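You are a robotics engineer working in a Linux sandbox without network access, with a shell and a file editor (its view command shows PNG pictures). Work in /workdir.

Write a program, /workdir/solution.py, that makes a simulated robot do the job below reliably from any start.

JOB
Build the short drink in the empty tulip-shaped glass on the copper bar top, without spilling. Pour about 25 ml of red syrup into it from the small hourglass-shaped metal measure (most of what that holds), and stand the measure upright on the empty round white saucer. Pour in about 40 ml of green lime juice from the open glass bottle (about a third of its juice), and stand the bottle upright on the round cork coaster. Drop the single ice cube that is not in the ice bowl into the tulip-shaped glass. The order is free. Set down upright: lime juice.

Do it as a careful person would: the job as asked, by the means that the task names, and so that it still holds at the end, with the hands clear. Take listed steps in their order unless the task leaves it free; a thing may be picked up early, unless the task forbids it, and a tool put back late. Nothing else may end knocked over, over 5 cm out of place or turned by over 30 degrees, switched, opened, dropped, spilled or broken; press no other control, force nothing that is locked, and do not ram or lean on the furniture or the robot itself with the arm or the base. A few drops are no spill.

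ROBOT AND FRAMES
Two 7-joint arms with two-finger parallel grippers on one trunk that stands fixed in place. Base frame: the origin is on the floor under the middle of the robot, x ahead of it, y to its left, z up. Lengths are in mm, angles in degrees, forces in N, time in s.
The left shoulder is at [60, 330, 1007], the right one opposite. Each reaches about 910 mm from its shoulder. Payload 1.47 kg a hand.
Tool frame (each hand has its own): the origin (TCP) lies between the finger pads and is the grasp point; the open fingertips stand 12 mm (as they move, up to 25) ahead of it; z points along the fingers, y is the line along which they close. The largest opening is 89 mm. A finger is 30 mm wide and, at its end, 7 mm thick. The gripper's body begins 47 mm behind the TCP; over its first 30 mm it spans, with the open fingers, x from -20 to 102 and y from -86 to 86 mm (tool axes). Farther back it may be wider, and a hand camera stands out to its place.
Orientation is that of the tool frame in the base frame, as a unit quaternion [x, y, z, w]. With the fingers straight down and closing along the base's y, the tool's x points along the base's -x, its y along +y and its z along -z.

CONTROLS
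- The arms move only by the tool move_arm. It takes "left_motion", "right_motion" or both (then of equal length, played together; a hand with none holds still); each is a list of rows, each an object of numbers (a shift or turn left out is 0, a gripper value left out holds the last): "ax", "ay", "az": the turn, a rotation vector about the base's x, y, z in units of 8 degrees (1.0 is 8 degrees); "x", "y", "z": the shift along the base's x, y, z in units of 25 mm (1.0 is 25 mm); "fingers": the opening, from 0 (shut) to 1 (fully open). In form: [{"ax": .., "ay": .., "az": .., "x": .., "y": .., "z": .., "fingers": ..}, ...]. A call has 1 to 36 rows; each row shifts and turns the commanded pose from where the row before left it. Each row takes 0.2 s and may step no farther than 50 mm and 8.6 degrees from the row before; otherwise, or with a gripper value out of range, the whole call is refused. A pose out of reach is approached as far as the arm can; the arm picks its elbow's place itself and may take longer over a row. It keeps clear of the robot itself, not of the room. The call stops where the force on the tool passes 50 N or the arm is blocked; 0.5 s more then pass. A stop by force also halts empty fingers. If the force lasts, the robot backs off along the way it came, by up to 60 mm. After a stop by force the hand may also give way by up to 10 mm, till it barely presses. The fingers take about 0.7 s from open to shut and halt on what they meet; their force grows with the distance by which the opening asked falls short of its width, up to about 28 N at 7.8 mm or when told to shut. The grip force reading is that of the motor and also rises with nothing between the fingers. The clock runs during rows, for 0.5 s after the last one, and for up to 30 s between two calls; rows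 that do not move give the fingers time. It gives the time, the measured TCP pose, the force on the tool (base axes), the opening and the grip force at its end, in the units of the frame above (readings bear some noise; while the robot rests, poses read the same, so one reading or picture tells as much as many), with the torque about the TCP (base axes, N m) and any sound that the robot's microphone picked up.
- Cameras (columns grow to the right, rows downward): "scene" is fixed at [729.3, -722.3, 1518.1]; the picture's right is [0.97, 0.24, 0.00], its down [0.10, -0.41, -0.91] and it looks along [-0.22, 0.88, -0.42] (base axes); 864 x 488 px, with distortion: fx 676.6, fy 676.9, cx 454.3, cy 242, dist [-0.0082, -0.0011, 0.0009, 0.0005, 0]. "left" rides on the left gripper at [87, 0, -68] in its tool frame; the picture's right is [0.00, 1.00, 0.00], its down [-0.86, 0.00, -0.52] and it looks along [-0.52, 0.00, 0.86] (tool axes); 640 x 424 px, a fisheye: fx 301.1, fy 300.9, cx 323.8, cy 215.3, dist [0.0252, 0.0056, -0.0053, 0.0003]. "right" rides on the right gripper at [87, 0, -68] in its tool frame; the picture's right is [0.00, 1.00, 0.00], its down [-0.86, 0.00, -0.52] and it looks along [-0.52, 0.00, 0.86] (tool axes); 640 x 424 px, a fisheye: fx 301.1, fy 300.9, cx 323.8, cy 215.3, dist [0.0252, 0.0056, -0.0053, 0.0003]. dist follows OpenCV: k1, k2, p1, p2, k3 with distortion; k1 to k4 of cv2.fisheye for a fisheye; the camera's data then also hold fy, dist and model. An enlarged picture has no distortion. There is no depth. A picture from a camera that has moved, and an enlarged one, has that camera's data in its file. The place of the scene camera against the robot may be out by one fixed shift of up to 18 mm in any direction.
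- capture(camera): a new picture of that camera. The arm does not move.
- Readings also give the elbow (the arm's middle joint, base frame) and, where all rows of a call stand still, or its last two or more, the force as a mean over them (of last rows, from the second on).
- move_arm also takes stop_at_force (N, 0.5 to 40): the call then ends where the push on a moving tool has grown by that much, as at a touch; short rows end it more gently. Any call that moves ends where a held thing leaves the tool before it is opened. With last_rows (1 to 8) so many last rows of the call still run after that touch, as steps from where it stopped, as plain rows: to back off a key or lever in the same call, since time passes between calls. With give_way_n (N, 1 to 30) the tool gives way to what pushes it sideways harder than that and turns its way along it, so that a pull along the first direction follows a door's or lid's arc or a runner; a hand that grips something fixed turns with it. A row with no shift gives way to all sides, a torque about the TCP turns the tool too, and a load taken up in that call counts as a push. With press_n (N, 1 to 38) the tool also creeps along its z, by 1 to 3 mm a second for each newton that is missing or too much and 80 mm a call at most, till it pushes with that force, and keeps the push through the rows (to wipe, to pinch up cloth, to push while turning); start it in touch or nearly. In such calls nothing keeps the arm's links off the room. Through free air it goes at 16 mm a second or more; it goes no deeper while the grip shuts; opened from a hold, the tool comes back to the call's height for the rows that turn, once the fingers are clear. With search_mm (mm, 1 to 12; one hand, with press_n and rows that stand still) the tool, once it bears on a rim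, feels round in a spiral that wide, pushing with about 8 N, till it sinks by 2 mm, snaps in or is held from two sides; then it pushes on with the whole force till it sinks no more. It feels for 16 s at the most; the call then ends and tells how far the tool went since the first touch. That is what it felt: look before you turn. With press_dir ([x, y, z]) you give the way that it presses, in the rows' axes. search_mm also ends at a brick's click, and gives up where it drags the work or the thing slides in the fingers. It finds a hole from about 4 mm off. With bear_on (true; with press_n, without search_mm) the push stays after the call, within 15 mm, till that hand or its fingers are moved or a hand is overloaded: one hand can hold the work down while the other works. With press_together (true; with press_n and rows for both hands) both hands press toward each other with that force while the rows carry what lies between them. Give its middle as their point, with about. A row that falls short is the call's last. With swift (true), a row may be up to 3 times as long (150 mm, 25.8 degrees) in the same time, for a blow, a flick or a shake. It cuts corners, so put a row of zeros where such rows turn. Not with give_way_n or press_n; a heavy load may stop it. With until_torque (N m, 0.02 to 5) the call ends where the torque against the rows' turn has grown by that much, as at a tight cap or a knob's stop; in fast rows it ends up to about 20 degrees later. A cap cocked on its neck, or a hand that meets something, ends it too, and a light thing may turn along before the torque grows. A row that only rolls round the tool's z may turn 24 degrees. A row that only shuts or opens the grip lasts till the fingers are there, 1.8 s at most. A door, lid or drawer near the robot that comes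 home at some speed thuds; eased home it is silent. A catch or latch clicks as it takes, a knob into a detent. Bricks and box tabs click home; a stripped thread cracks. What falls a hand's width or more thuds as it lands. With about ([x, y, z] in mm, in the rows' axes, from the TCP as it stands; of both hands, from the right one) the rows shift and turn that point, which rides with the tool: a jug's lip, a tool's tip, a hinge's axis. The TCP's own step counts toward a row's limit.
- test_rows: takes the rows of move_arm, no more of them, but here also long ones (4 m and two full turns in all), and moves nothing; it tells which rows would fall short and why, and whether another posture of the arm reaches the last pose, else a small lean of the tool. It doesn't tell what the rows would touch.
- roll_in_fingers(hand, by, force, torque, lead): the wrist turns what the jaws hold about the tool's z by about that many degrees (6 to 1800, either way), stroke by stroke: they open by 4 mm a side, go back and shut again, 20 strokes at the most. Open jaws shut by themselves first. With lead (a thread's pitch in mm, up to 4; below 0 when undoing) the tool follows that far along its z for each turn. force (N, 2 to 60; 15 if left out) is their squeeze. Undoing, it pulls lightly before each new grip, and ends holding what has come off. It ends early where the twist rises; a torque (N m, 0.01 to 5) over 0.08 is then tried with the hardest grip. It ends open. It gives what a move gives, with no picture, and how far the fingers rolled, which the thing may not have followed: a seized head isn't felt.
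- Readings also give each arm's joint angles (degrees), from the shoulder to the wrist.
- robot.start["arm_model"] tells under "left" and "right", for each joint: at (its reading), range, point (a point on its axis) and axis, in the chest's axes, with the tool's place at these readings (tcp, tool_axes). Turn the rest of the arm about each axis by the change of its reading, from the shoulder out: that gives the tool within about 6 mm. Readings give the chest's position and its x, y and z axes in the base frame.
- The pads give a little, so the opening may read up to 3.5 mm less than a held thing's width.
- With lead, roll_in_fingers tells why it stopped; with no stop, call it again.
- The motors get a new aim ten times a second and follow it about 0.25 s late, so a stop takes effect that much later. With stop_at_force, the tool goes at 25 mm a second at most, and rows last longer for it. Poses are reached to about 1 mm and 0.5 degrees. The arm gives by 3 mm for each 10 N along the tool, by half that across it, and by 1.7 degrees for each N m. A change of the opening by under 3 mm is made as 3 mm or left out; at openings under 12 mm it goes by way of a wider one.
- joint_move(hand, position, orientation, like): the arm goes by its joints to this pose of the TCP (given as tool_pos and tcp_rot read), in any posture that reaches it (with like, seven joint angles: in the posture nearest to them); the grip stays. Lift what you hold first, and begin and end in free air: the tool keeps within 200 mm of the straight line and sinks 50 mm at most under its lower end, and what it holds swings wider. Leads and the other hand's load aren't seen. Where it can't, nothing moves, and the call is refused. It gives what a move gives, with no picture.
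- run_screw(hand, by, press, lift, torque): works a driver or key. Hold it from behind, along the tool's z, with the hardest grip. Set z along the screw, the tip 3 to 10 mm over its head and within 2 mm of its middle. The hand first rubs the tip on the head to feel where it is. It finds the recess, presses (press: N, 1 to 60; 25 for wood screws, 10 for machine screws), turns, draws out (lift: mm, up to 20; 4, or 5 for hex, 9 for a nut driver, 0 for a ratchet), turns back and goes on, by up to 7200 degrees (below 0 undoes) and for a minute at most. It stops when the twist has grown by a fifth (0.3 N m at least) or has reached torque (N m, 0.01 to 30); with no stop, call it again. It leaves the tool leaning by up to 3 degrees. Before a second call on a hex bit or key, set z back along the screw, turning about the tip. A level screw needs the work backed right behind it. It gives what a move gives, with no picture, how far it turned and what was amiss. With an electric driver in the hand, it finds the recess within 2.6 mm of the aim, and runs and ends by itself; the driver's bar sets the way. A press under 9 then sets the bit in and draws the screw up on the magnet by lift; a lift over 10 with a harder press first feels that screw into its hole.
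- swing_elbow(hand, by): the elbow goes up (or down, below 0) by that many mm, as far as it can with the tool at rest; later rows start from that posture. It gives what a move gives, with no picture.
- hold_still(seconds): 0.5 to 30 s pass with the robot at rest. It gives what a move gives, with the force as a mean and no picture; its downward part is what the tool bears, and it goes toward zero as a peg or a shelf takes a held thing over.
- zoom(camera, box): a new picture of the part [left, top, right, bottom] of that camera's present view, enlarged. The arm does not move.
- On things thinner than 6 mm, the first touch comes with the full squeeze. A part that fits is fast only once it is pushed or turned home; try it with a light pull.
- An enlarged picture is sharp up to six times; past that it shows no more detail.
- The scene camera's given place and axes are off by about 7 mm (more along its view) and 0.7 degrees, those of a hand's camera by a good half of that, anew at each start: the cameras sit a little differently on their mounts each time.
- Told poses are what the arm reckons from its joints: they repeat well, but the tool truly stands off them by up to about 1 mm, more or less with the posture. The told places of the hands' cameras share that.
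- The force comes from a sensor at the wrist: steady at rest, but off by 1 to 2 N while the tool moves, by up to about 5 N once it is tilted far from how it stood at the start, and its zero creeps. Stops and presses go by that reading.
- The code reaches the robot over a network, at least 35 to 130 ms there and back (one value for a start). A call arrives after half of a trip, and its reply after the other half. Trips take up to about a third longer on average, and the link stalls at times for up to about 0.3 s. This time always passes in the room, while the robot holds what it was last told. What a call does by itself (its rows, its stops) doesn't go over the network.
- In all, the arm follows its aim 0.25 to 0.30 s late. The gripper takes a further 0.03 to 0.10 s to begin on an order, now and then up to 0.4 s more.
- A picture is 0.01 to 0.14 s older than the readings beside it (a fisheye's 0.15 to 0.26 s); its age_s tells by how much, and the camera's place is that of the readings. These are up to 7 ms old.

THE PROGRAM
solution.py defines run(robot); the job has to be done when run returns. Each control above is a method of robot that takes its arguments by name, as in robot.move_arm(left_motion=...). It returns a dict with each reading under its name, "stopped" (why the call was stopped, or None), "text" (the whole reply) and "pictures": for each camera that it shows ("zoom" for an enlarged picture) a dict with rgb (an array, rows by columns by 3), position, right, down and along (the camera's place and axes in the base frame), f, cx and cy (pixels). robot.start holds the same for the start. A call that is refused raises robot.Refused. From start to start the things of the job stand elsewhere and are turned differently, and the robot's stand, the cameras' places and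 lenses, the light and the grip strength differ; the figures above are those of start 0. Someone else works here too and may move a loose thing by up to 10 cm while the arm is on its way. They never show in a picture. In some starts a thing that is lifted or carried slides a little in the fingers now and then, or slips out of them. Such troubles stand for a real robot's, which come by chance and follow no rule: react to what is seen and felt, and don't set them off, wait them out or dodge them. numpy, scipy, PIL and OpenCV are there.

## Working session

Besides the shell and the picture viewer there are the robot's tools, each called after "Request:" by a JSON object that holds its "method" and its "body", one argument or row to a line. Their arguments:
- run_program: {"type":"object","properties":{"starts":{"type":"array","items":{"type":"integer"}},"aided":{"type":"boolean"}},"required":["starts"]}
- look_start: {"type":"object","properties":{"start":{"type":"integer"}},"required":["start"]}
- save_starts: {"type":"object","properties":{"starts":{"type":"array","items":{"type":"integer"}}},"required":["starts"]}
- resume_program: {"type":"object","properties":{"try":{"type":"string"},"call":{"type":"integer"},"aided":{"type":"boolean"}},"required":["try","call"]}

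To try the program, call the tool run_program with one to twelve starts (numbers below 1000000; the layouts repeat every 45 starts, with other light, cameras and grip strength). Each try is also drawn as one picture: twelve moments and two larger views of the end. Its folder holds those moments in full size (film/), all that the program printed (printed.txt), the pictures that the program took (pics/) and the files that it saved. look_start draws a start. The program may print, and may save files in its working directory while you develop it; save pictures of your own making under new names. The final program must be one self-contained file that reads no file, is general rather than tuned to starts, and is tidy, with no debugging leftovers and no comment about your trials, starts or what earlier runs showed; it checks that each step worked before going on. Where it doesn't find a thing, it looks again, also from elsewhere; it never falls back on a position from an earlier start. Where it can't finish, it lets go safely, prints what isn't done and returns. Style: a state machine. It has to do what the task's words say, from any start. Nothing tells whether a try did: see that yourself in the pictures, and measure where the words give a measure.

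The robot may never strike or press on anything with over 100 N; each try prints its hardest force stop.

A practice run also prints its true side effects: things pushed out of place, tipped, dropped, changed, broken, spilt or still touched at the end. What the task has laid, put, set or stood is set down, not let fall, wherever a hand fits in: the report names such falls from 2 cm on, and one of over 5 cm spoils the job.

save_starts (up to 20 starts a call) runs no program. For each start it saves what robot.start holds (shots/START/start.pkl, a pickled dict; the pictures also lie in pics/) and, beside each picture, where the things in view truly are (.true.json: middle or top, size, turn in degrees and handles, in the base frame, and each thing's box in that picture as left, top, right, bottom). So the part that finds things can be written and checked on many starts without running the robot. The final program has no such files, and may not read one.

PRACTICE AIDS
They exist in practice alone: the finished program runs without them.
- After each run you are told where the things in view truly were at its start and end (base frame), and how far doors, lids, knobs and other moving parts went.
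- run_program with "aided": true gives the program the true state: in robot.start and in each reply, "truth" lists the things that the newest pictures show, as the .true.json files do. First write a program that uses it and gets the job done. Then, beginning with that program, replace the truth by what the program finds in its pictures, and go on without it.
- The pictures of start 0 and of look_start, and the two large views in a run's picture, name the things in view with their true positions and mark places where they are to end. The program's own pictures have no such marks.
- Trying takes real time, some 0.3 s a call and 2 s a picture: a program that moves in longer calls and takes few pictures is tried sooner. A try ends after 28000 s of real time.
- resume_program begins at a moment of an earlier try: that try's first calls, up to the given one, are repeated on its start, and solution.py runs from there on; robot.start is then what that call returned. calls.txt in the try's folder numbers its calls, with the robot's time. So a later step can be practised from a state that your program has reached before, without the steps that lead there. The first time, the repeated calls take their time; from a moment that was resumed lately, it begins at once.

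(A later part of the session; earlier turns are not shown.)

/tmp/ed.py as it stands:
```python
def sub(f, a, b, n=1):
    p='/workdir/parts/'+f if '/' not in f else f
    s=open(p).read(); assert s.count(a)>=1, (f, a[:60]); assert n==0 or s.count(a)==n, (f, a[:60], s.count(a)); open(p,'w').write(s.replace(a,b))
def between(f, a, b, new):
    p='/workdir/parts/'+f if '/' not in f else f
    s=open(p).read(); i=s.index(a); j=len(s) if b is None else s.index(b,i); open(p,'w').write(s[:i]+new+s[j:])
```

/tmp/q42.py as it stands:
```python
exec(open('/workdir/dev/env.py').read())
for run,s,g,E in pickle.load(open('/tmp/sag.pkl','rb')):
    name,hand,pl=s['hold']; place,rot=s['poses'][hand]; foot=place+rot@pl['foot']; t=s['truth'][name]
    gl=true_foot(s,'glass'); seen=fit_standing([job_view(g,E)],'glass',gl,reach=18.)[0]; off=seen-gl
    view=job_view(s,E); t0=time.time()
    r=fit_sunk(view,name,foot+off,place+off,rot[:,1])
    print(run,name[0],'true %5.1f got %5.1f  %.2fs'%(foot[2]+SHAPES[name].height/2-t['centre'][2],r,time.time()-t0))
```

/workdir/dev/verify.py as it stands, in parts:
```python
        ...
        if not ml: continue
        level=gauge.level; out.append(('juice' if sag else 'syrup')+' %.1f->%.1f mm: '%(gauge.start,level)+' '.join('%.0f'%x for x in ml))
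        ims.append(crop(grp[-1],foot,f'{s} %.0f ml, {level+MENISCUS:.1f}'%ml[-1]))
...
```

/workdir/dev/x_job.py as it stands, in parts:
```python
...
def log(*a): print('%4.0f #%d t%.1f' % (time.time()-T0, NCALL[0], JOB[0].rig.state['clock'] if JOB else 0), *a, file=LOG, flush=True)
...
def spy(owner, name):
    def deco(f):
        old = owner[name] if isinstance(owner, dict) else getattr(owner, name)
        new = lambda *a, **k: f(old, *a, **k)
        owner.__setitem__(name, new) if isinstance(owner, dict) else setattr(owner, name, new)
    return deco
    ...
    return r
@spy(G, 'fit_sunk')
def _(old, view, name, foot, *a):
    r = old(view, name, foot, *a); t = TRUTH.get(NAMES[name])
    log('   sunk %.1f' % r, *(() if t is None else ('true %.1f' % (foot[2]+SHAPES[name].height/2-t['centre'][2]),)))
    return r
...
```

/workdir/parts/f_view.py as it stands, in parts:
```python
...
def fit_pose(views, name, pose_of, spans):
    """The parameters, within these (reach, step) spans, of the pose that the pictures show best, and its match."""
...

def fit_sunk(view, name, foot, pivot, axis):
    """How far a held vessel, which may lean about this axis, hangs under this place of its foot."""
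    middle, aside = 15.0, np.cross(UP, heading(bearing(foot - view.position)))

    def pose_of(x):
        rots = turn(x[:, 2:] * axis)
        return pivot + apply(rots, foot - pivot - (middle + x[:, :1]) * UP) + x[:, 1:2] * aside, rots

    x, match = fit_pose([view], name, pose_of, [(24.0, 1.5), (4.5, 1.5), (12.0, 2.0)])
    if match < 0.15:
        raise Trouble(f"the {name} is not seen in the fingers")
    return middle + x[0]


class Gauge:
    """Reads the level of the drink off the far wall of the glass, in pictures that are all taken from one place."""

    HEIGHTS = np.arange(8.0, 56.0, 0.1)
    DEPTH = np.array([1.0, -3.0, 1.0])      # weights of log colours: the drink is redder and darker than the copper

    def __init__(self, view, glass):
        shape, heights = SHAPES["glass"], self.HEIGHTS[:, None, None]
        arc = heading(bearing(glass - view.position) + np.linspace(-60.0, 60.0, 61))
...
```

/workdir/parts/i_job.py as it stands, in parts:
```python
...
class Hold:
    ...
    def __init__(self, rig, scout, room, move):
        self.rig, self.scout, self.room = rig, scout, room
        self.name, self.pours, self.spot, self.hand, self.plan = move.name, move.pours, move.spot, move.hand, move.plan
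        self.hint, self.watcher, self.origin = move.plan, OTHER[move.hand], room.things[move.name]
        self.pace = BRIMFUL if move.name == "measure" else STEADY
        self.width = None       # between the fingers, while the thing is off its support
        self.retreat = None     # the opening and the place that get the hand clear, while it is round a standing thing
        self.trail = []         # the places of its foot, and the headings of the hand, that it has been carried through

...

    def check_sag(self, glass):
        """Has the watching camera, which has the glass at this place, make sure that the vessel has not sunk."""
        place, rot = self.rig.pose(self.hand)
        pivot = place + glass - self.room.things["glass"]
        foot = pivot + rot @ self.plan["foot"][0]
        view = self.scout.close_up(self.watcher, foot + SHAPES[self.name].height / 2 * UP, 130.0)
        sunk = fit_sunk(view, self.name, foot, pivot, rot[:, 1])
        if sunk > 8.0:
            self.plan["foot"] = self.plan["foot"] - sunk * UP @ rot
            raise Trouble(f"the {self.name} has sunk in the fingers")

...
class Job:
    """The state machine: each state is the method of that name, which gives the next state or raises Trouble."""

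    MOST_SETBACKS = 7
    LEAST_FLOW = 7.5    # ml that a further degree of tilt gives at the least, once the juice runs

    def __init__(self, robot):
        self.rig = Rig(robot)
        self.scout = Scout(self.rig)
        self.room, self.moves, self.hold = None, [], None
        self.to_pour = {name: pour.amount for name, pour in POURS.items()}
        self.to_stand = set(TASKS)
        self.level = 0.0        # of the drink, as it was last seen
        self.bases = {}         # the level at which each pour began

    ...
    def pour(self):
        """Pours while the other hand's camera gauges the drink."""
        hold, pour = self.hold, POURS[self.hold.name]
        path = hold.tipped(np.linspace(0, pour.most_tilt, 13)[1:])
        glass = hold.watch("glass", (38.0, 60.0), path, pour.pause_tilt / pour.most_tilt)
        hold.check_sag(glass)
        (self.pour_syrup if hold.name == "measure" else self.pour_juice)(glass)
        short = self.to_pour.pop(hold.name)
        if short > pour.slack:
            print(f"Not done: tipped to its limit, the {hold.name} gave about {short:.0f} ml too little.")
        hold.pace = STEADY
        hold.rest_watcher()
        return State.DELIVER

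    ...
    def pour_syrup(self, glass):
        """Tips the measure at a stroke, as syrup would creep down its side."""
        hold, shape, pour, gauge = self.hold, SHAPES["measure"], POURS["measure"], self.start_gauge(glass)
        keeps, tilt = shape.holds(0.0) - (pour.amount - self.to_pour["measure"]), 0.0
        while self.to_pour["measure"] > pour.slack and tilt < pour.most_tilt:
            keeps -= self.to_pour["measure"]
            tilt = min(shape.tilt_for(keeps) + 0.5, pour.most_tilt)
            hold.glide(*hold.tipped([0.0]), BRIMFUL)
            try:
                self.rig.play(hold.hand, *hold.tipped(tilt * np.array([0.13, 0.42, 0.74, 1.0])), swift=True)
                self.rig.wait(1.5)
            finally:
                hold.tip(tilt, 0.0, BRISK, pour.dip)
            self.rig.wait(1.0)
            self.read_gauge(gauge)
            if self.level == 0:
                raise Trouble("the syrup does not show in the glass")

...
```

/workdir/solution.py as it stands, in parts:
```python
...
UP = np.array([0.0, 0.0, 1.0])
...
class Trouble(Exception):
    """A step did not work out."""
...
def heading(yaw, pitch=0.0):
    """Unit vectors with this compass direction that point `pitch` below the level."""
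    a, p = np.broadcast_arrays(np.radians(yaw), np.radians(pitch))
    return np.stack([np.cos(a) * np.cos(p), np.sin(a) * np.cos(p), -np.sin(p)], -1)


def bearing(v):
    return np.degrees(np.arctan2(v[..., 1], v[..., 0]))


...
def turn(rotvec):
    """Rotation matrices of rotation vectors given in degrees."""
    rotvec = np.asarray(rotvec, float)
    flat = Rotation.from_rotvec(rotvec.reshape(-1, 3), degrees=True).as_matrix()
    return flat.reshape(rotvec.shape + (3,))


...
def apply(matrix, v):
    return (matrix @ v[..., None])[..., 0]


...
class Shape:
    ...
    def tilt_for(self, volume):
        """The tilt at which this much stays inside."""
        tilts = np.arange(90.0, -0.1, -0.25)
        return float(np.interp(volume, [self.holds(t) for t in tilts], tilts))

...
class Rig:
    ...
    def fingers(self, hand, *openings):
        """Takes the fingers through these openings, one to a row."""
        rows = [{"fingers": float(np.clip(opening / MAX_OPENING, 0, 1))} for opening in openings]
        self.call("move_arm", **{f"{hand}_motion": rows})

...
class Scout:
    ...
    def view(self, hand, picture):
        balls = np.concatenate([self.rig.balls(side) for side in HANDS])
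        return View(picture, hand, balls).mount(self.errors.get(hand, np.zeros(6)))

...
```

```bash
cd /workdir; cat parts/d_plan.py
```

```text
# ---------------------------------------------------------------- planning

LIP_GAP = 9.0           # room kept between the rim of the glass and what is above it
HOVER = 25.0            # height over the support at which carrying starts and ends
MOVE_COST, POUR_COST = 8.0, 2.0
SHARES = np.linspace(0, 1, 9)[:, None, None]


class Batch(dict):
    """Candidate plans: equally long arrays by name, with the posture "q" and the "cost" so far."""

    def __len__(self):
        return len(self["cost"])

    @classmethod
    def join(cls, batches):
        batches = [batch for batch in batches if len(batch)]
        if not batches:
            return cls(cost=np.zeros(0))
        return cls({name: np.concatenate([batch[name] for batch in batches]) for name in batches[0]})

    def take(self, index):
        return Batch({name: values[index] for name, values in self.items()})

    def best(self, count=1):
        return self.take(np.argsort(self["cost"])[:count])

    def draw(self, count, rng):
        """So many candidates drawn from these, the cheap ones more often."""
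        weights = np.exp((self["cost"].min() - self["cost"]) / 1.5)
        return self.take(rng.choice(len(self), count, p=weights / weights.sum()))


def pose_path(keys, counts):
    """Tool paths through key poses (place, orientation), with so many steps from each to the next."""
    places, rots = [], []
    for (p0, r0), (p1, r1), count in zip(keys, keys[1:], counts):
        s = np.linspace(0, 1, count + 1)[1:, None]
        places.append(p0[:, None] + s * (p1 - p0)[:, None])
        rots.append(turn(s * turn_between(r0, r1)[:, None]) @ r0[:, None])
    return np.concatenate(places, 1), np.concatenate(rots, 1)


def upright_pose(plans, foot, yaw):
    """The tool pose that has the held vessel upright with its foot there."""
    rot = tool_axes(yaw, plans["pitch"])
    return foot - apply(rot, plans["foot"]), rot


def held_points(plans, name, spacing=30.0, dip=0.0):
    """Points on the held thing, and as far under it as it may sink, less the dip, in the tool frame."""
    skin = SHAPES[name].skin(spacing, 8)
    points = np.r_[skin, skin[:9] - (TASKS[name].sag - dip) * UP]
    return plans["foot"][:, None] + points @ tool_axes(0.0, plans["pitch"])


def carry_keys(plans, name):
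    """Key poses of a carry: the start, over the start, half way, over the end, the end."""
    feet, yaws = np.moveaxis(plans[name + "_feet"], 1, 0), plans[name + "_yaws"].T
    return [upright_pose(plans, foot, yaw) for foot, yaw in zip(feet, yaws)]


def pour_poses(plans, vessel, glass, tilts):
    """Tool poses that tip the vessel about its lip, which stays as low over the glass as it can."""
    shape = SHAPES[vessel]
    upright = tool_axes(plans["pour_yaw"], plans["pitch"])
    toward = heading(plans["pour_yaw"] + plans["pour_side"])
    lip = plans["foot"] + apply(np.swapaxes(upright, 1, 2), shape.height * UP + shape.rim * toward)
    (hand, radii), skin = hand_balls(plans["width"]), held_points(plans, vessel, 14.0, POURS[vessel].dip)
    points = np.concatenate([hand, skin], 1) - lip[:, None]
    radii = np.r_[radii, np.zeros(skin.shape[1])] + LIP_GAP
    grid = np.arange(0.0, 106.0, 7.0)

    def tipped(angles):
        return turn(np.asarray(angles)[:, None] * np.cross(UP, toward)[:, None]) @ upright[:, None]

    def short(angles):
        return np.interp(angles, *np.transpose(POURS[vessel].lip_path))[:, None] * toward[:, None]

    def least_height(angle):
        spots = points @ np.swapaxes(tipped([angle])[:, 0], 1, 2) - short([angle])
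        beside = np.maximum(np.hypot(spots[..., 0], spots[..., 1]) - SHAPES["glass"].rim, 0)
        lift = np.where(beside < radii, np.sqrt(np.maximum(radii ** 2 - beside ** 2, 0)) - spots[..., 2], 0)
        return np.maximum(lift.max(-1), -spots[:, hand.shape[1]:, 2].min(-1) - 30.0)

    over = np.maximum.accumulate([least_height(angle) for angle in grid[::-1]])[::-1].T
    weights = np.array([np.interp(tilts, grid, row) for row in np.eye(len(grid))])
    lips = glass + SHAPES["glass"].height * UP - short(tilts) + (over @ weights)[..., None] * UP
    rots = tipped(tilts)
    return lips - apply(rots, lip[:, None]), rots


class Planner:
    """Tries many ways to do a step with one arm and keeps those that get through."""

    def __init__(self, arm, room, effort=1.0, hint=None):
        self.arm, self.rng, self.room, self.effort, self.hint = arm, arm.rng, room, effort, hint

    def count(self, usual):
        return int(usual * self.effort)

    def choose(self, plans, name, drawn, scatter=0.0):
        """Records drawn choices; a third of the candidates stay near the choice of an earlier plan."""
        if self.hint is not None and name in self.hint:
            near = len(drawn) // 3
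            noise = self.rng.normal(0, 1, drawn[:near].shape).T * np.linspace(0, 1, near)
            drawn[:near] = self.hint[name][0] + noise.T * scatter
        plans[name] = drawn
        return drawn

    def postures(self, plans, place, rot, room, q=None):
        """Gives each candidate a free posture for its tool pose, near q if given; drops those without one."""
        near = np.linalg.norm(place - 247.0 * rot[:, :, 2] - self.arm.shoulder, axis=1) < 730.0
        plans = plans.take(near)
        if not len(plans):
            return plans
        seeds = None if q is None else np.tile(q, (len(plans), 1))
        plans["q"], found = self.arm.solve(place[near], rot[near], seeds)
        plans = plans.take(found)
        return plans.take(room.spare(self.arm, plans["q"], plans["opening"]) > 0)

    def trace(self, q, places, rots, opening, room, load):
        """The postures at the ends of tool paths, and the cost of each path: infinite if it is barred."""
        alive, q = np.arange(len(q)), q.copy()
        spare, strain = np.full(len(q), np.inf), np.zeros(len(q))
        for i in range(0, places.shape[1], 3):
            if not len(alive):
                break
            postures, effort = self.arm.follow(q[alive], places[alive, i:i + 3], rots[alive, i:i + 3])
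            free = room.spare(self.arm, postures, opening[alive, None], None if load is None else load[alive, None])
            q[alive], strain[alive] = postures[:, -1], np.maximum(strain[alive], effort)
            spare[alive] = np.minimum(spare[alive], free.min(1))
            alive = alive[(spare[alive] > 0) & (strain[alive] < 1)]
        cost = np.full(len(q), np.inf)
        cost[alive] = 3.0 * np.exp(-spare[alive] / 10.0) + 2.0 * strain[alive] ** 2
        return q, cost

    def along(self, plans, places, rots, opening, room, load=None, keep=None):
        """Moves the candidates along their tool paths; drops those that do not get through.

        With `keep`, so many of the best are tried again with the elbow a little off to either side.
        """
        q, cost = self.trace(plans["q"], places, rots, opening, room, load)
        kept = np.argsort(plans["cost"] + cost)[:np.isfinite(cost).sum()][:keep]
        if keep and len(kept):
            for by in (-3.0, 3.0):
                twin, again = self.trace(self.arm.swung(plans["q"][kept], by), places[kept], rots[kept], opening[kept],
                                         room, None if load is None else load[kept])
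                drift = np.linalg.norm(twin - q[kept], axis=1)
                cost[kept] += np.where(np.isfinite(again), 3.0 * np.clip(drift - 0.1, 0, 0.6), 2.5)
        return Batch(plans, q=q, cost=plans["cost"] + cost).take(kept)

    def hand_gaps(self, plans, name, opening, yaw, shifts):
        """The least room that the hand leaves a thing, whose foot is at the origin, over these shifts of the hand."""
        place, rot = upright_pose(plans, np.zeros(3), yaw)
        hand, radii = hand_balls(opening)
        spots = place[:, None] + hand @ np.swapaxes(rot, 1, 2)
        gaps = (SHAPES[name].distance(np.zeros(3), spots + shift[:, None], hollow=name == "glass") for shift in shifts)
        return np.min([(gap - radii).min(1) for gap in gaps], 0) - 3.0

    def hand_fits(self, place, rot, opening, room):
        """Which of these tool poses leave the hand room and are not plainly out of reach."""
        hand, radii = hand_balls(opening)
        fits = (room.distance(place[:, None] + hand @ np.swapaxes(rot, 1, 2)) - radii).min(1) > 4.0
        return fits & (np.linalg.norm(place - 247.0 * rot[:, :, 2] - self.arm.shoulder, axis=1) < 724.0)

    def grasps(self, name, for_task):
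        """Ways to take hold of a thing and to lift it."""
        return Batch.join([self.grasps_with(name, grip) for grip in TASKS[name].grips if grip.suits or not for_task])

    def grasps_with(self, name, grip):
        count, foot, room = self.count(8000), self.room.things[name], self.room.without(name)
        lowest, pitch, ahead, opening, slope = (self.rng.uniform(*span, count) for span in
                                                (grip.lowest, grip.pitch, grip.ahead, grip.opening, (0, 90)))
        up = tool_axes(0.0, pitch)[:, 2]
        height = lowest + np.minimum(15.0 / (up[:, 0] + 1e-6), (fingertip(grip.width) - ahead) / (1e-6 - up[:, 2]))
        yaw = bearing(foot - self.arm.shoulder) + self.rng.uniform(-1, 1, count) * (105.0 + 0.8 * pitch)
        if name == "cube":
            yaw = self.room.cube_yaw + 90.0 * np.round((yaw - self.room.cube_yaw) / 90.0)
            slope = np.maximum(slope, 50.0)
        plans = Batch(cost=(ahead - grip.ahead[0]) / 12.0 + np.interp(pitch, grip.pitch, grip.cost), pitch=pitch,
                      opening=opening, width=np.full(count, grip.width), grasp_yaw=yaw,
                      foot=ahead[:, None] * UP - height[:, None] * up,
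                      way_in=-(70.0 + 0.3 * slope)[:, None] * heading(yaw, slope))
        gap = self.hand_gaps(plans, name, opening, yaw, SHARES * plans["way_in"])
        plans["cost"] += 1.5 * np.exp(-gap / 3.0)
        plans = plans.take((gap > 0) & self.hand_fits(*upright_pose(plans, foot, yaw), opening, room))
        if not len(plans):
            return plans
        plans = plans.draw(min(self.count(2000), 10 * len(plans)), self.rng)
        plans = self.postures(plans, *upright_pose(plans, foot, plans["grasp_yaw"]), room)
        if not len(plans):
            return plans
        plans["grasp_q"] = plans["q"]
        place, rot = upright_pose(plans, foot, plans["grasp_yaw"])
        path = pose_path([(place, rot), (place, rot), (place + plans["way_in"], rot)], [1, 6])
        plans = self.along(plans, *path, plans["opening"], room, keep=600)
        plans["ready_q"], plans["q"] = plans["q"], plans["grasp_q"]
        plans["cost"] += self.arm.cramp(plans["ready_q"])
        return self.lifts(plans.take(self.arm.cramp(plans["ready_q"]) < 2.0), name)

    def approaches(self, plan, name, q, turned):
        """The planned grasp of a thing that is turned by so much, or one near it, from the posture that the arm has."""
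        asides = np.r_[-turned, np.linspace(-7.5, 7.5, 11)]
        plans, turns = plan.take([0] * len(asides)), turned + asides
        plans.update(q=np.tile(q, (len(plans), 1)), cost=np.abs(asides), grasp_yaw=plans["grasp_yaw"] + turns,
                     way_in=apply(turn(turns[:, None] * UP), plans["way_in"]))
        place, rot = upright_pose(plans, self.room.things[name], plans["grasp_yaw"])
        ready = place + plans["way_in"], rot
        path = pose_path([ready, ready, (place, rot)], [1, 6])
        return self.lifts(self.along(plans, *path, plans["opening"], self.room.without(name)), name).best()

    def lifts(self, plans, name):
        plans["at"], plans["yaw"] = np.tile(self.room.things[name] + HOVER * UP, (len(plans), 1)), plans["grasp_yaw"]
        place, rot = upright_pose(plans, plans["at"], plans["yaw"])
        return self.along(plans, place[:, None], rot[:, None], plans["width"], self.room.without(name))

    def carry(self, plans, step, name, end, end_yaw):
        """Adds a way to carry the thing upright: up, across and down to the foot place `end`."""
        count, start, start_yaw = len(plans), plans["at"], plans["yaw"]
        level = self.choose(plans, step + "_level", self.rng.choice([0.0, 135.0, 195.0, 230.0], count), 15.0)
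        pulls = self.rng.choice([0.0, 0.0, 0.0, 30.0, 70.0, 140.0], (count, 2))
        pulls = self.choose(plans, step + "_pulls", pulls, 10.0)
        veers = self.choose(plans, step + "_veers", self.rng.normal(0, 25, (count, 2)), 8.0)
        ends = np.stack([start, end], 1)
        vias = ends + pulls[..., None] * heading(bearing(self.arm.shoulder - ends) + veers)
        vias[..., 2] = np.maximum(level + TABLE, ends[..., 2].max(1))[:, None]
        plans[step + "_feet"] = np.stack([start, vias[:, 0], vias.mean(1), vias[:, 1], end], 1)
        plans[step + "_yaws"] = start_yaw[:, None] + (end_yaw - start_yaw)[:, None] * [0.0, 0.0, 0.5, 1.0, 1.0]
        plans["at"], plans["yaw"] = end, end_yaw
        plans["cost"] += np.abs(pulls).sum(1) / 500.0 + np.abs(end_yaw - start_yaw) / 200.0 + level / 1000.0
        return self.along(plans, *pose_path(carry_keys(plans, step), [6, 9, 9, 6]), plans["width"],
                          self.room.without(name), held_points(plans, name), keep=100)

    def pours(self, plans, name):
        """Adds ways to bring the held vessel to the glass, tip it and right it again."""
        if not len(plans):
            return plans
        count, glass = self.count(900), self.room.things["glass"]
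        plans = plans.draw(count, self.rng)
        yaw = self.choose(plans, "pour_yaw", bearing(glass - self.arm.shoulder) + self.rng.uniform(-80, 80, count), 8.0)
        plans["pour_yaw"] = plans["yaw"] + wrap(yaw - plans["yaw"])
        sides = POURS[name].sides
        plans["cost"] += [sides[side] for side in self.choose(plans, "pour_side", self.rng.choice(list(sides), count))]
        place, rot = pour_poses(plans, name, glass, [0.0, POURS[name].most_tilt])
        plans["pour_at"] = place[:, 0] + apply(rot[:, 0], plans["foot"]) + POURS[name].dip * UP
        plans = plans.take(self.hand_fits(place[:, 1], rot[:, 1], plans["width"], self.room.without(name, "glass")))
        if not len(plans):
            return plans
        return self.tips(self.carry(plans, "pour", name, plans["pour_at"], plans["pour_yaw"]), name)

    def tips(self, plans, name):
        if not len(plans):
            return plans
        plans["pour_q"] = plans["q"]
        path = pour_poses(plans, name, self.room.things["glass"], np.linspace(0, POURS[name].most_tilt, 13)[1:])
        load = held_points(plans, name, dip=POURS[name].dip)
        plans = self.along(plans, *path, plans["width"], self.room.without(name, "glass"), load, keep=100)
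        plans["q"] = plans["pour_q"]
        return plans

    def set_downs(self, plans, name, spot=None):
        """Adds ways to carry the thing to its stand, or else to a spot, and to draw the hand back there."""
        if not len(plans):
            return plans
        count, task = self.count(1500), TASKS[name]
        plans = plans.draw(count, self.rng)
        middle = self.room.things[task.stand] if spot is None else spot
        outward = bearing(middle - self.arm.shoulder)
        swing = self.rng.uniform(-1, 1, count) * self.rng.choice([12.0, 40.0, 110.0], count)
        yaw = plans["yaw"] + wrap(self.choose(plans, "stand_yaw", outward + swing, 6.0) - plans["yaw"])
        slope = np.clip(self.choose(plans, "out_slope", self.rng.uniform(0, 90, count), 8.0), 0, 90)
        short = self.choose(plans, "short", self.rng.choice([0.0, task.stand_slack], count)) * (spot is None)
        height = self.rng.uniform(*task.stand_heights, count) * (spot is None)
        plans["stand_yaw"], plans["stand_at"] = yaw, middle - short[:, None] * heading(outward) + height[:, None] * UP
        if name == "cube" and spot is None:
            plans["way_out"], plans["release"] = np.tile(60.0 * UP, (count, 1)), plans["width"] + 8.0
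            way = height[:, None] * UP + SHARES * plans["way_out"]
            gap = self.hand_gaps(plans, task.stand, plans["release"], yaw, way)
            plans["cost"] += (height - task.stand_heights[0]) / 8.0
        else:
            plans["way_out"], plans["release"] = -(70.0 + 0.3 * slope)[:, None] * heading(yaw, slope), plans["opening"]
            gap = self.hand_gaps(plans, name, plans["release"], yaw, SHARES * plans["way_out"])
        plans["cost"] += short / 5.0 + 1.5 * np.exp(-gap / 3.0)
        room = self.room.without(name, task.stand) if spot is None else self.room.without(name)
        fits = self.hand_fits(*upright_pose(plans, plans["stand_at"], yaw), plans["release"], room)
        plans = plans.take((gap > 0) & fits)
        if not len(plans):
            return plans
        over = plans["stand_at"].copy()
        top = middle[2] + SHAPES[task.stand].height * (spot is None)
        over[:, 2] = np.maximum(over[:, 2] + HOVER, top + max(task.sag + 6.0, 16.0))
        plans = self.carry(plans, "stand", name, over, plans["stand_yaw"])
        if not len(plans):
            return plans
        place, rot = upright_pose(plans, plans["stand_at"], plans["stand_yaw"])
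        path = pose_path([(place + HOVER * UP, rot), (place, rot), (place + plans["way_out"], rot)], [2, 4])
        return self.along(plans, *path, plans["release"], room, keep=40)


def parking_spots(room, count):
    """Free spots on the bar top, well apart, where a thing can be stood for a while."""
    places = np.array(list(room.things.values()))
    low, high = places.min(0), places.max(0)
    grid = on_table(np.stack(np.meshgrid(np.arange(low[0], min(high[0], 790.0), 10.0),
                                         np.arange(low[1] - 40.0, high[1] + 40.0, 10.0)), -1).reshape(-1, 2))
    fixed = room.without(*TASKS)
    free = np.min([fixed.distance(grid + height * UP) for height in (4.0, 18.0, 80.0)], 0)
    merit = np.minimum(fixed.distance(grid + 70.0 * UP), 105.0) - np.abs(grid[:, 0] - 560.0) / 10.0
    merit[free < 55.0] = -np.inf
    spots = []
    while len(spots) < count and np.isfinite(merit.max()):
        spots.append(grid[np.argmax(merit)])
        merit[np.linalg.norm(grid - spots[-1], axis=1) < 90.0] = -np.inf
    return spots


@dataclass
class Move:
    """One hold of a thing: taken up, perhaps poured from, and let go at its stand or at a spot."""
    name: str
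    pours: bool
    spot: np.ndarray = None
    hand: str = None
    plan: Batch = None


def plan_moves(arms, room, parked, to_pour, to_stand, effort=1.0, budget=150):
    """The cheapest series of moves that does what is left (lazy best-first search); None if there is none.

    The pours keep their order and the cube comes last: only the red of the syrup shows the level well.
    """
    spots, known = parking_spots(room, 6), {}

    def work_out(move, places):
        options = []
        for hand in HANDS:
            planner = Planner(arms[hand], replace(room, things=places, other=parked[OTHER[hand]]), effort)
            key = (hand, move.name, move.pours, *(tuple(foot) for foot in places.values()))
            if key not in known:
                known[key] = planner.grasps(move.name, move.pours)
                known[key] = planner.pours(known[key], move.name) if move.pours else known[key]
            plans = planner.set_downs(known[key], move.name, move.spot)
            if len(plans):
                options.append((plans["cost"].min(), hand, plans.best()))
        cost, move.hand, move.plan = min(options, default=(None, None, None))
        return cost

    def estimate(way):
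        """What a series of moves may cost in the end; the longer the search lasts, the more progress counts."""
        paid, extra, _, _, pours, stands = way
        haste = 1.5 + max(len(known) - 50, 0) / 15.0
        return paid + extra + haste * (MOVE_COST * len(stands) + POUR_COST * len(pours))

    for name in to_stand:
        alone = room.without(*(other for other in TASKS if other != name))
        if not any(len(Planner(arms[hand], alone, effort).grasps(name, False)) for hand in HANDS):
            return None
    ways = [(0.0, 0.0, [], room.things, list(to_pour), set(to_stand))]
    while ways and len(known) < budget:
        paid, _, moves, places, pours, stands = ways.pop(np.argmin([estimate(way) for way in ways]))
        if moves and moves[-1].plan is None:
            move = moves[-1]
            cost = work_out(move, places)
            if cost is not None:
                ways.append((paid + cost + MOVE_COST - 4.0, 0.0, moves, {**places, move.name: move.plan["stand_at"][0]},
                             pours[move.pours:], stands - {move.name} if move.spot is None else stands))
            continue
        if not stands:
            return moves
        for name in (name for name in TASKS if name in stands):
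            held = sum(move.name == name for move in moves)
            others = [foot for other, foot in places.items() if other != name]
            free = [spot for spot in spots if held < 2 and np.linalg.norm(spot - others, axis=1).min() > 110.0]
            due, waits = name in pours[:1], name in pours[1:] or (name == "cube" and pours)
            options = [] if waits else [(0.0, Move(name, due))]
            for rank, spot in enumerate(free):
                options += [(MOVE_COST + rank + (not pour), Move(name, pour, spot)) for pour in {False, due}]
            ways += [(paid, extra, moves + [move], places, pours, stands) for extra, move in options]
    return None
```

```bash
cd /workdir; export OMP_NUM_THREADS=1 OPENBLAS_NUM_THREADS=1; cp -r parts /tmp/parts_v6b; cat > /tmp/e61.py <<'EOF'
exec(open('/tmp/ed.py').read())
between('f_view.py','def fit_sunk(','class Gauge:','''def fit_seat(view, name, foot, pivot, axis):
    """How far a held vessel hangs under this place of its foot, and how far it leans about an axis through a pivot."""
    middle, aside = 15.0, np.cross(UP, heading(bearing(foot - view.position)))

    def pose_of(x):
        rots = turn(x[:, 2:] * axis)
        return pivot + apply(rots, foot - pivot - (middle + x[:, :1]) * UP) + x[:, 1:2] * aside, rots

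    x, match = fit_pose([view], name, pose_of, [(24.0, 1.5), (4.5, 1.5), (12.0, 2.0)])
    if match < 0.15:
        raise Trouble(f"the {name} is not seen in the fingers")
    return middle + x[0], x[2]


''')
sub('i_job.py','''    def check_sag(self, glass):
        """Has the watching camera, which has the glass at this place, make sure that the vessel has not sunk."""''','''    def check_seat(self, glass):
        """Has the watching camera, which has the glass at this place, see how the vessel sits in the fingers."""''')
sub('i_job.py','sunk = fit_sunk(view, self.name, foot, pivot, rot[:, 1])','sunk, self.lean = fit_seat(view, self.name, foot, pivot, -rot[:, 1])')
sub('i_job.py','hold.check_sag(glass)','hold.check_seat(glass)')
sub('i_job.py','''        self.width = None       # between the fingers, while the thing is off its support
''','''        self.width = None       # between the fingers, while the thing is off its support
        self.lean = 0.0         # by which its top has turned away from the hand, as it was last seen
''')
sub('i_job.py','''            tilt = min(shape.tilt_for(keeps) + 0.5, pour.most_tilt)
''','''            tilt = min(shape.tilt_for(keeps) + 0.5 - max(hold.lean - self.LEAN_NOISE, 0.0), pour.most_tilt)
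''')
sub('i_job.py','''    LEAST_FLOW = 7.5    # ml that a further degree of tilt gives at the least, once the juice runs
''','''    LEAST_FLOW = 7.5    # ml that a further degree of tilt gives at the least, once the juice runs
    LEAN_NOISE = 3.0    # a measure that stands straight in the fingers may seem to lean by this much
''')
sub('/workdir/dev/x_job.py',"@spy(G, 'fit_sunk')","@spy(G, 'fit_seat')")
sub('/workdir/dev/x_job.py',"log('   sunk %.1f' % r,","log('   sunk %.1f lean %.1f' % r,")
sub('/workdir/dev/verify.py',"level=gauge.level; out.append(('juice' if sag else 'syrup')","level=gauge.level; out.append(('juice' if gauge.start else 'syrup')")
EOF
python3 /tmp/e61.py; sed -i 's/r=fit_sunk(view,name,foot+off,place+off,rot\[:,1\])/r,l=fit_seat(view,name,foot+off,place+off,-rot[:,1]); print("lean %.1f true %d"%(l,t["tilt"]),end=" ")/' /tmp/q42.py; python3 /tmp/q42.py | tail -10; awk 'length>120' parts/*.py; python3 /tmp/unused.py; python3 dev/build.py; cp solution.py dev/solution_clean_v6.py; python3 -c "import ast;ast.parse(open('solution.py').read())"; python3 -m pyflakes solution.py 2>&1 | head
```

```text
lean 2.3 true 0 089_start119 m true  -0.2 got   1.3  0.07s
lean -0.4 true 1 089_start119 b true   0.0 got   1.9  0.10s
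lean 8.2 true 6 089_start168 m true   3.0 got   2.7  0.05s
lean 0.2 true 0 089_start168 b true  -0.6 got  -0.6  0.09s
lean 3.8 true 2 089_start171 m true   2.8 got   3.1  0.06s
lean -4.9 true 5 089_start171 b true  24.4 got  21.6  0.10s
lean -1.0 true 0 089_start195 m true   0.4 got   0.1  0.06s
lean 0.1 true 0 089_start195 b true   0.2 got   0.1  0.12s
lean -0.2 true 1 089_start210 m true   2.0 got   1.9  0.06s
lean -0.1 true 0 089_start210 b true  -0.9 got  -0.5  0.10s
never loaded: ['_', '__init__', '__len__', 'bring', 'deliver', 'drop', 'give_up', 'in_hand', 'plane']
EXTRA {'job'}
lines {'standing'}
clutter {'plane'}
undefined: set()
1985 lines
python3.13: No module named pyflakes
```

```bash
cd /workdir; cat parts/g_survey.py
```

```text
# ---------------------------------------------------------------- what stands on the bar top

COPPER, WHITE, CORK, LIME = (0.0, 0.0, 0.0), (-0.33, -0.35, 0.36), (-0.15, -0.05, 0.25), (-0.22, -0.02, -0.06)


@dataclass(frozen=True)
class Look:
    """How a thing is known from above. Tints are log(red/green), log(green/blue) and half the log brightness."""
    ring: tuple         # height and radius of its plainest rim
    tints: tuple        # (height, radius, tint against the bar top) of circles on or round it
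    least: float        # score from which it counts as found


LOOKS = {
    "coaster": Look((6, 50), ((6, 35, CORK),), 0.3),
    "saucer": Look((20, 74.5), ((12, 55, WHITE),), 0.35),
    "glass": Look((110, 34), ((105, 20, COPPER),), 0.22),
    "measure": Look((88, 21.5), (), 0.24),
    "bottle": Look((169, 24), ((169, 14, COPPER), (14, 18, LIME)), 0.19),
    "cube": Look((25, 14), ((22, 7, WHITE), (0, 34, COPPER)), 0.15),
}


class Sweep:
    """Lays the edges of many views on level planes; they add up only at the height where they truly are."""

    CELL, LOW, SHAPE = 2.0, np.array([280.0, -780.0]), (400, 790)
    HEIGHTS = np.arange(0.0, 270.0, 4.0)
    FULL = np.float32(500)      # layers are kept as whole numbers, of which this one stands for 1
    MARGIN = 1.12               # on the height of the clutter

    def __init__(self, views):
        middle = plane_grid((450.0, -500.0), (900.0, 500.0), 10.0)
        self.copper = {hand: np.median(np.concatenate([view.sample(view.logs, middle)[view.shows(middle)]
                                                       for view in views if view.camera == hand]), 0) for hand in HANDS}
        self.views, self.layers, self.corners = views, [], []
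        for view in views:
            grid = plane_grid(view.position[:2] - 680.0, view.position[:2] + 680.0, self.CELL)
            clear = ndimage.minimum_filter(view.shows(grid), 4)
            left, top, width, height = cv2.boundingRect(clear.astype(np.uint8))
            grid, clear = (part[top:top + height + 1, left:left + width + 1] for part in (grid, clear))
            green = (view.sample(blur(view.logs, 1.0), grid) - self.copper[view.camera]) @ [-0.5, 1.0, -0.5] > 0.3
            layer = np.dstack([edge_field(view.sample(view.logs, grid)), clear, ndimage.maximum_filter(green, 3)])
            self.layers.append(np.round(layer * clear[..., None] * self.FULL).astype(np.int16))
            self.corners.append(grid[0, 0, :2].copy())

    def _mapping(self, i, height):
        eye = self.views[i].position
        scale = (eye[2] - TABLE) / (eye[2] - TABLE - height)
        offset = (eye[:2] + (self.LOW - eye[:2]) * scale - self.corners[i]) / self.CELL
        return np.array([[scale, 0.0, offset[1]], [0.0, scale, offset[0]]])

    def _laid(self, layer, i, height):
        flags = cv2.INTER_LINEAR | cv2.WARP_INVERSE_MAP
        return cv2.warpAffine(layer, self._mapping(i, height), self.SHAPE[::-1], flags=flags)

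    def total(self, height):
        """The sum of the edges on this plane, how many views show each spot, and how many show it green."""
        total = sum(self._laid(layer, i, height) for i, layer in enumerate(self.layers)) / self.FULL
        return total[..., :2], total[..., 2], total[..., 3]

    def rings(self, height, radius):
        """How clearly a level ring of this size shows round each spot."""
        edges, count, _ = self.total(height)
        reach = int(radius / self.CELL) + 4
        x, y = np.mgrid[-reach:reach + 1, -reach:reach + 1] * self.CELL
        band, twice = np.exp(-((np.hypot(x, y) - radius) / 2.0) ** 2), 2 * np.arctan2(y, x)
        return sum(cv2.filter2D(edges[..., i] / (count + 2.0), -1, band * wave(twice) / band.sum())
                   for i, wave in enumerate((np.cos, np.sin)))

    def tint(self, points):
        """The usual tint that the steeper views show at these points."""
        logs = []
        for view in self.views:
            usable = view.shows(points[None])[0] & (unit(view.position - points)[:, 2] > 0.6)
            logs.append(view.sample(view.logs, points[None])[0][usable] - self.copper[view.camera])
        logs = np.concatenate(logs) @ np.array([[1, -1, 0], [0, 1, -1], [1 / 6, 1 / 6, 1 / 6]]).T
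        return np.median(logs, 0) if len(logs) else np.full(3, np.inf)

    def find(self, name, stands=(), last=None):
        """The foot and the turn of a thing on the bar top or on one of these stands; None if it is not seen.

        Where the thing was last, its outline is enough to know it by.
        """
        look, best = LOOKS[name], (LOOKS[name].least, None)
        for base in (0.0, STAND_HEIGHT)[:1 + bool(stands)]:
            rings = self.rings(look.ring[0] + base, look.ring[1])
            for _ in range(5):
                clarity, index = peak(rings)
                cv2.circle(rings, (int(index[1]), int(index[0])), 15, 0.0, -1)
                foot = on_table(self.LOW + index * self.CELL, base)
                top = foot + look.ring[0] * UP
                views = [view for view in self.views if view.shows(np.array([[foot, top]])).all()]
                if not views or any(np.linalg.norm(foot - stand) < 35.0 for stand in stands) != (base > 0):
                    continue
                views.sort(key=lambda view: np.linalg.norm(view.position - top))
                fitted, yaw, match = fit_standing(views[:6], name, foot, reach=4.0, yaw_reach=45.0)
                amiss = sum(np.sum((self.tint(foot + z * UP + r * heading(np.arange(0, 360, 20.0))) - tint) ** 2)
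                            for z, r, tint in look.tints)
                stayed = last is not None and np.linalg.norm(foot - last) < 10.0
                score = (clarity + match) / 2 * (1.0 if stayed else np.exp(-amiss / 0.45 ** 2))
                if score > best[0]:
                    best = score, ((foot + fitted) / 2, yaw)
        return best[1]

    def cube_in(self, glass, level):
        """Whether an ice cube shows on the drink in most of the steeper views; the rim can look like one in a few."""
        top = glass + level * UP
        shares = [cube_share(drink_top(view, glass, level)) for view in self.views
                  if view.shows(top[None, None]).all() and unit(view.position - top)[2] > 0.6]
        return bool(shares) and np.percentile(shares, 25) > CUBE_SHARE

    def clutter(self, things):
        """The height of all but these things, on the grid of the room; what no view shows counts as tall."""
        solid = self.agreement()
        front = np.argmax(np.median(solid[0, :130, 190:-190], 1)) + 6       # the near edge of the bar top
        solid = solid > 0.8 * self.FULL
        for height, plane in zip(self.HEIGHTS, solid):      # leaves have few clear edges, but their colour tells
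            _, count, green = self.total(height * self.MARGIN)
            plane |= green > np.maximum(0.7 * count, 2.5)
        solid[self.HEIGHTS < 14.0] = solid[:, :front] = False
        level, row, column = np.nonzero(solid)
        points = on_table(self.LOW + np.c_[row, column] * self.CELL, self.HEIGHTS[level])
        solid[solid] = np.all([SHAPES[name].distance(foot, points) > 12.0 for name, foot in things.items()], 0)
        clusters = ndimage.label(ndimage.maximum_filter(solid, (3, 4, 4)))[0][solid]
        solid[solid] = np.bincount(clusters)[clusters] >= 60
        tops = np.zeros(self.SHAPE, np.float32)
        for level, height in enumerate(self.HEIGHTS):
            rims = cv2.morphologyEx(solid[level:].any(0).astype(np.uint8), cv2.MORPH_CLOSE, np.ones((9, 9)))
            for rim in cv2.findContours(rims, cv2.RETR_EXTERNAL, cv2.CHAIN_APPROX_SIMPLE)[0]:
                one_thing = cv2.minEnclosingCircle(rim)[1] * self.CELL < 65.0
                cv2.fillPoly(tops, [cv2.convexHull(rim) if one_thing else rim], height * self.MARGIN)
        tops[front:][self.total(16.0)[1][front:] < 2] = TALLEST
        rows, columns = (np.round((axis - low) / self.CELL).astype(int) for axis, low in zip(Room.GRID, self.LOW))
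        cells = np.ix_(rows.clip(0, self.SHAPE[0] - 1), columns.clip(0, self.SHAPE[1] - 1))
        return np.minimum(cv2.dilate(tops, np.ones((2, 2)))[cells], TALLEST)

    def agreement(self):
        """For each height, how well the views agree on edges; each edge counts only where it fits best."""
        strengths, rivals = np.empty((len(self.HEIGHTS), *self.SHAPE), np.int16), []
        for height, strength in zip(self.HEIGHTS, strengths):
            edges, count, _ = self.total(height)
            strength[:] = self.FULL * np.hypot(edges[..., 0], edges[..., 1]) / np.sqrt(count + 2.0)
        for i, layer in enumerate(self.layers):
            rivals.append(np.zeros(layer.shape[:2], np.int16))
            for height, strength in zip(self.HEIGHTS, strengths):
                in_view = cv2.warpAffine(strength, self._mapping(i, height), layer.shape[1::-1])
                np.maximum(rivals[i], in_view, out=rivals[i])
        for height, strength in zip(self.HEIGHTS, strengths):
            total = np.zeros((*self.SHAPE, 4), np.float32)
            for i, (layer, rival) in enumerate(zip(self.layers, rivals)):
                laid = self._laid(layer, i, height)
                laid[strength <= np.float32(0.85) * self._laid(rival, i, height), :2] = 0
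                total += laid
            strength[:] = np.hypot(total[..., 0], total[..., 1]) / np.sqrt(total[..., 2] / self.FULL + 2.0)
        return strengths
```

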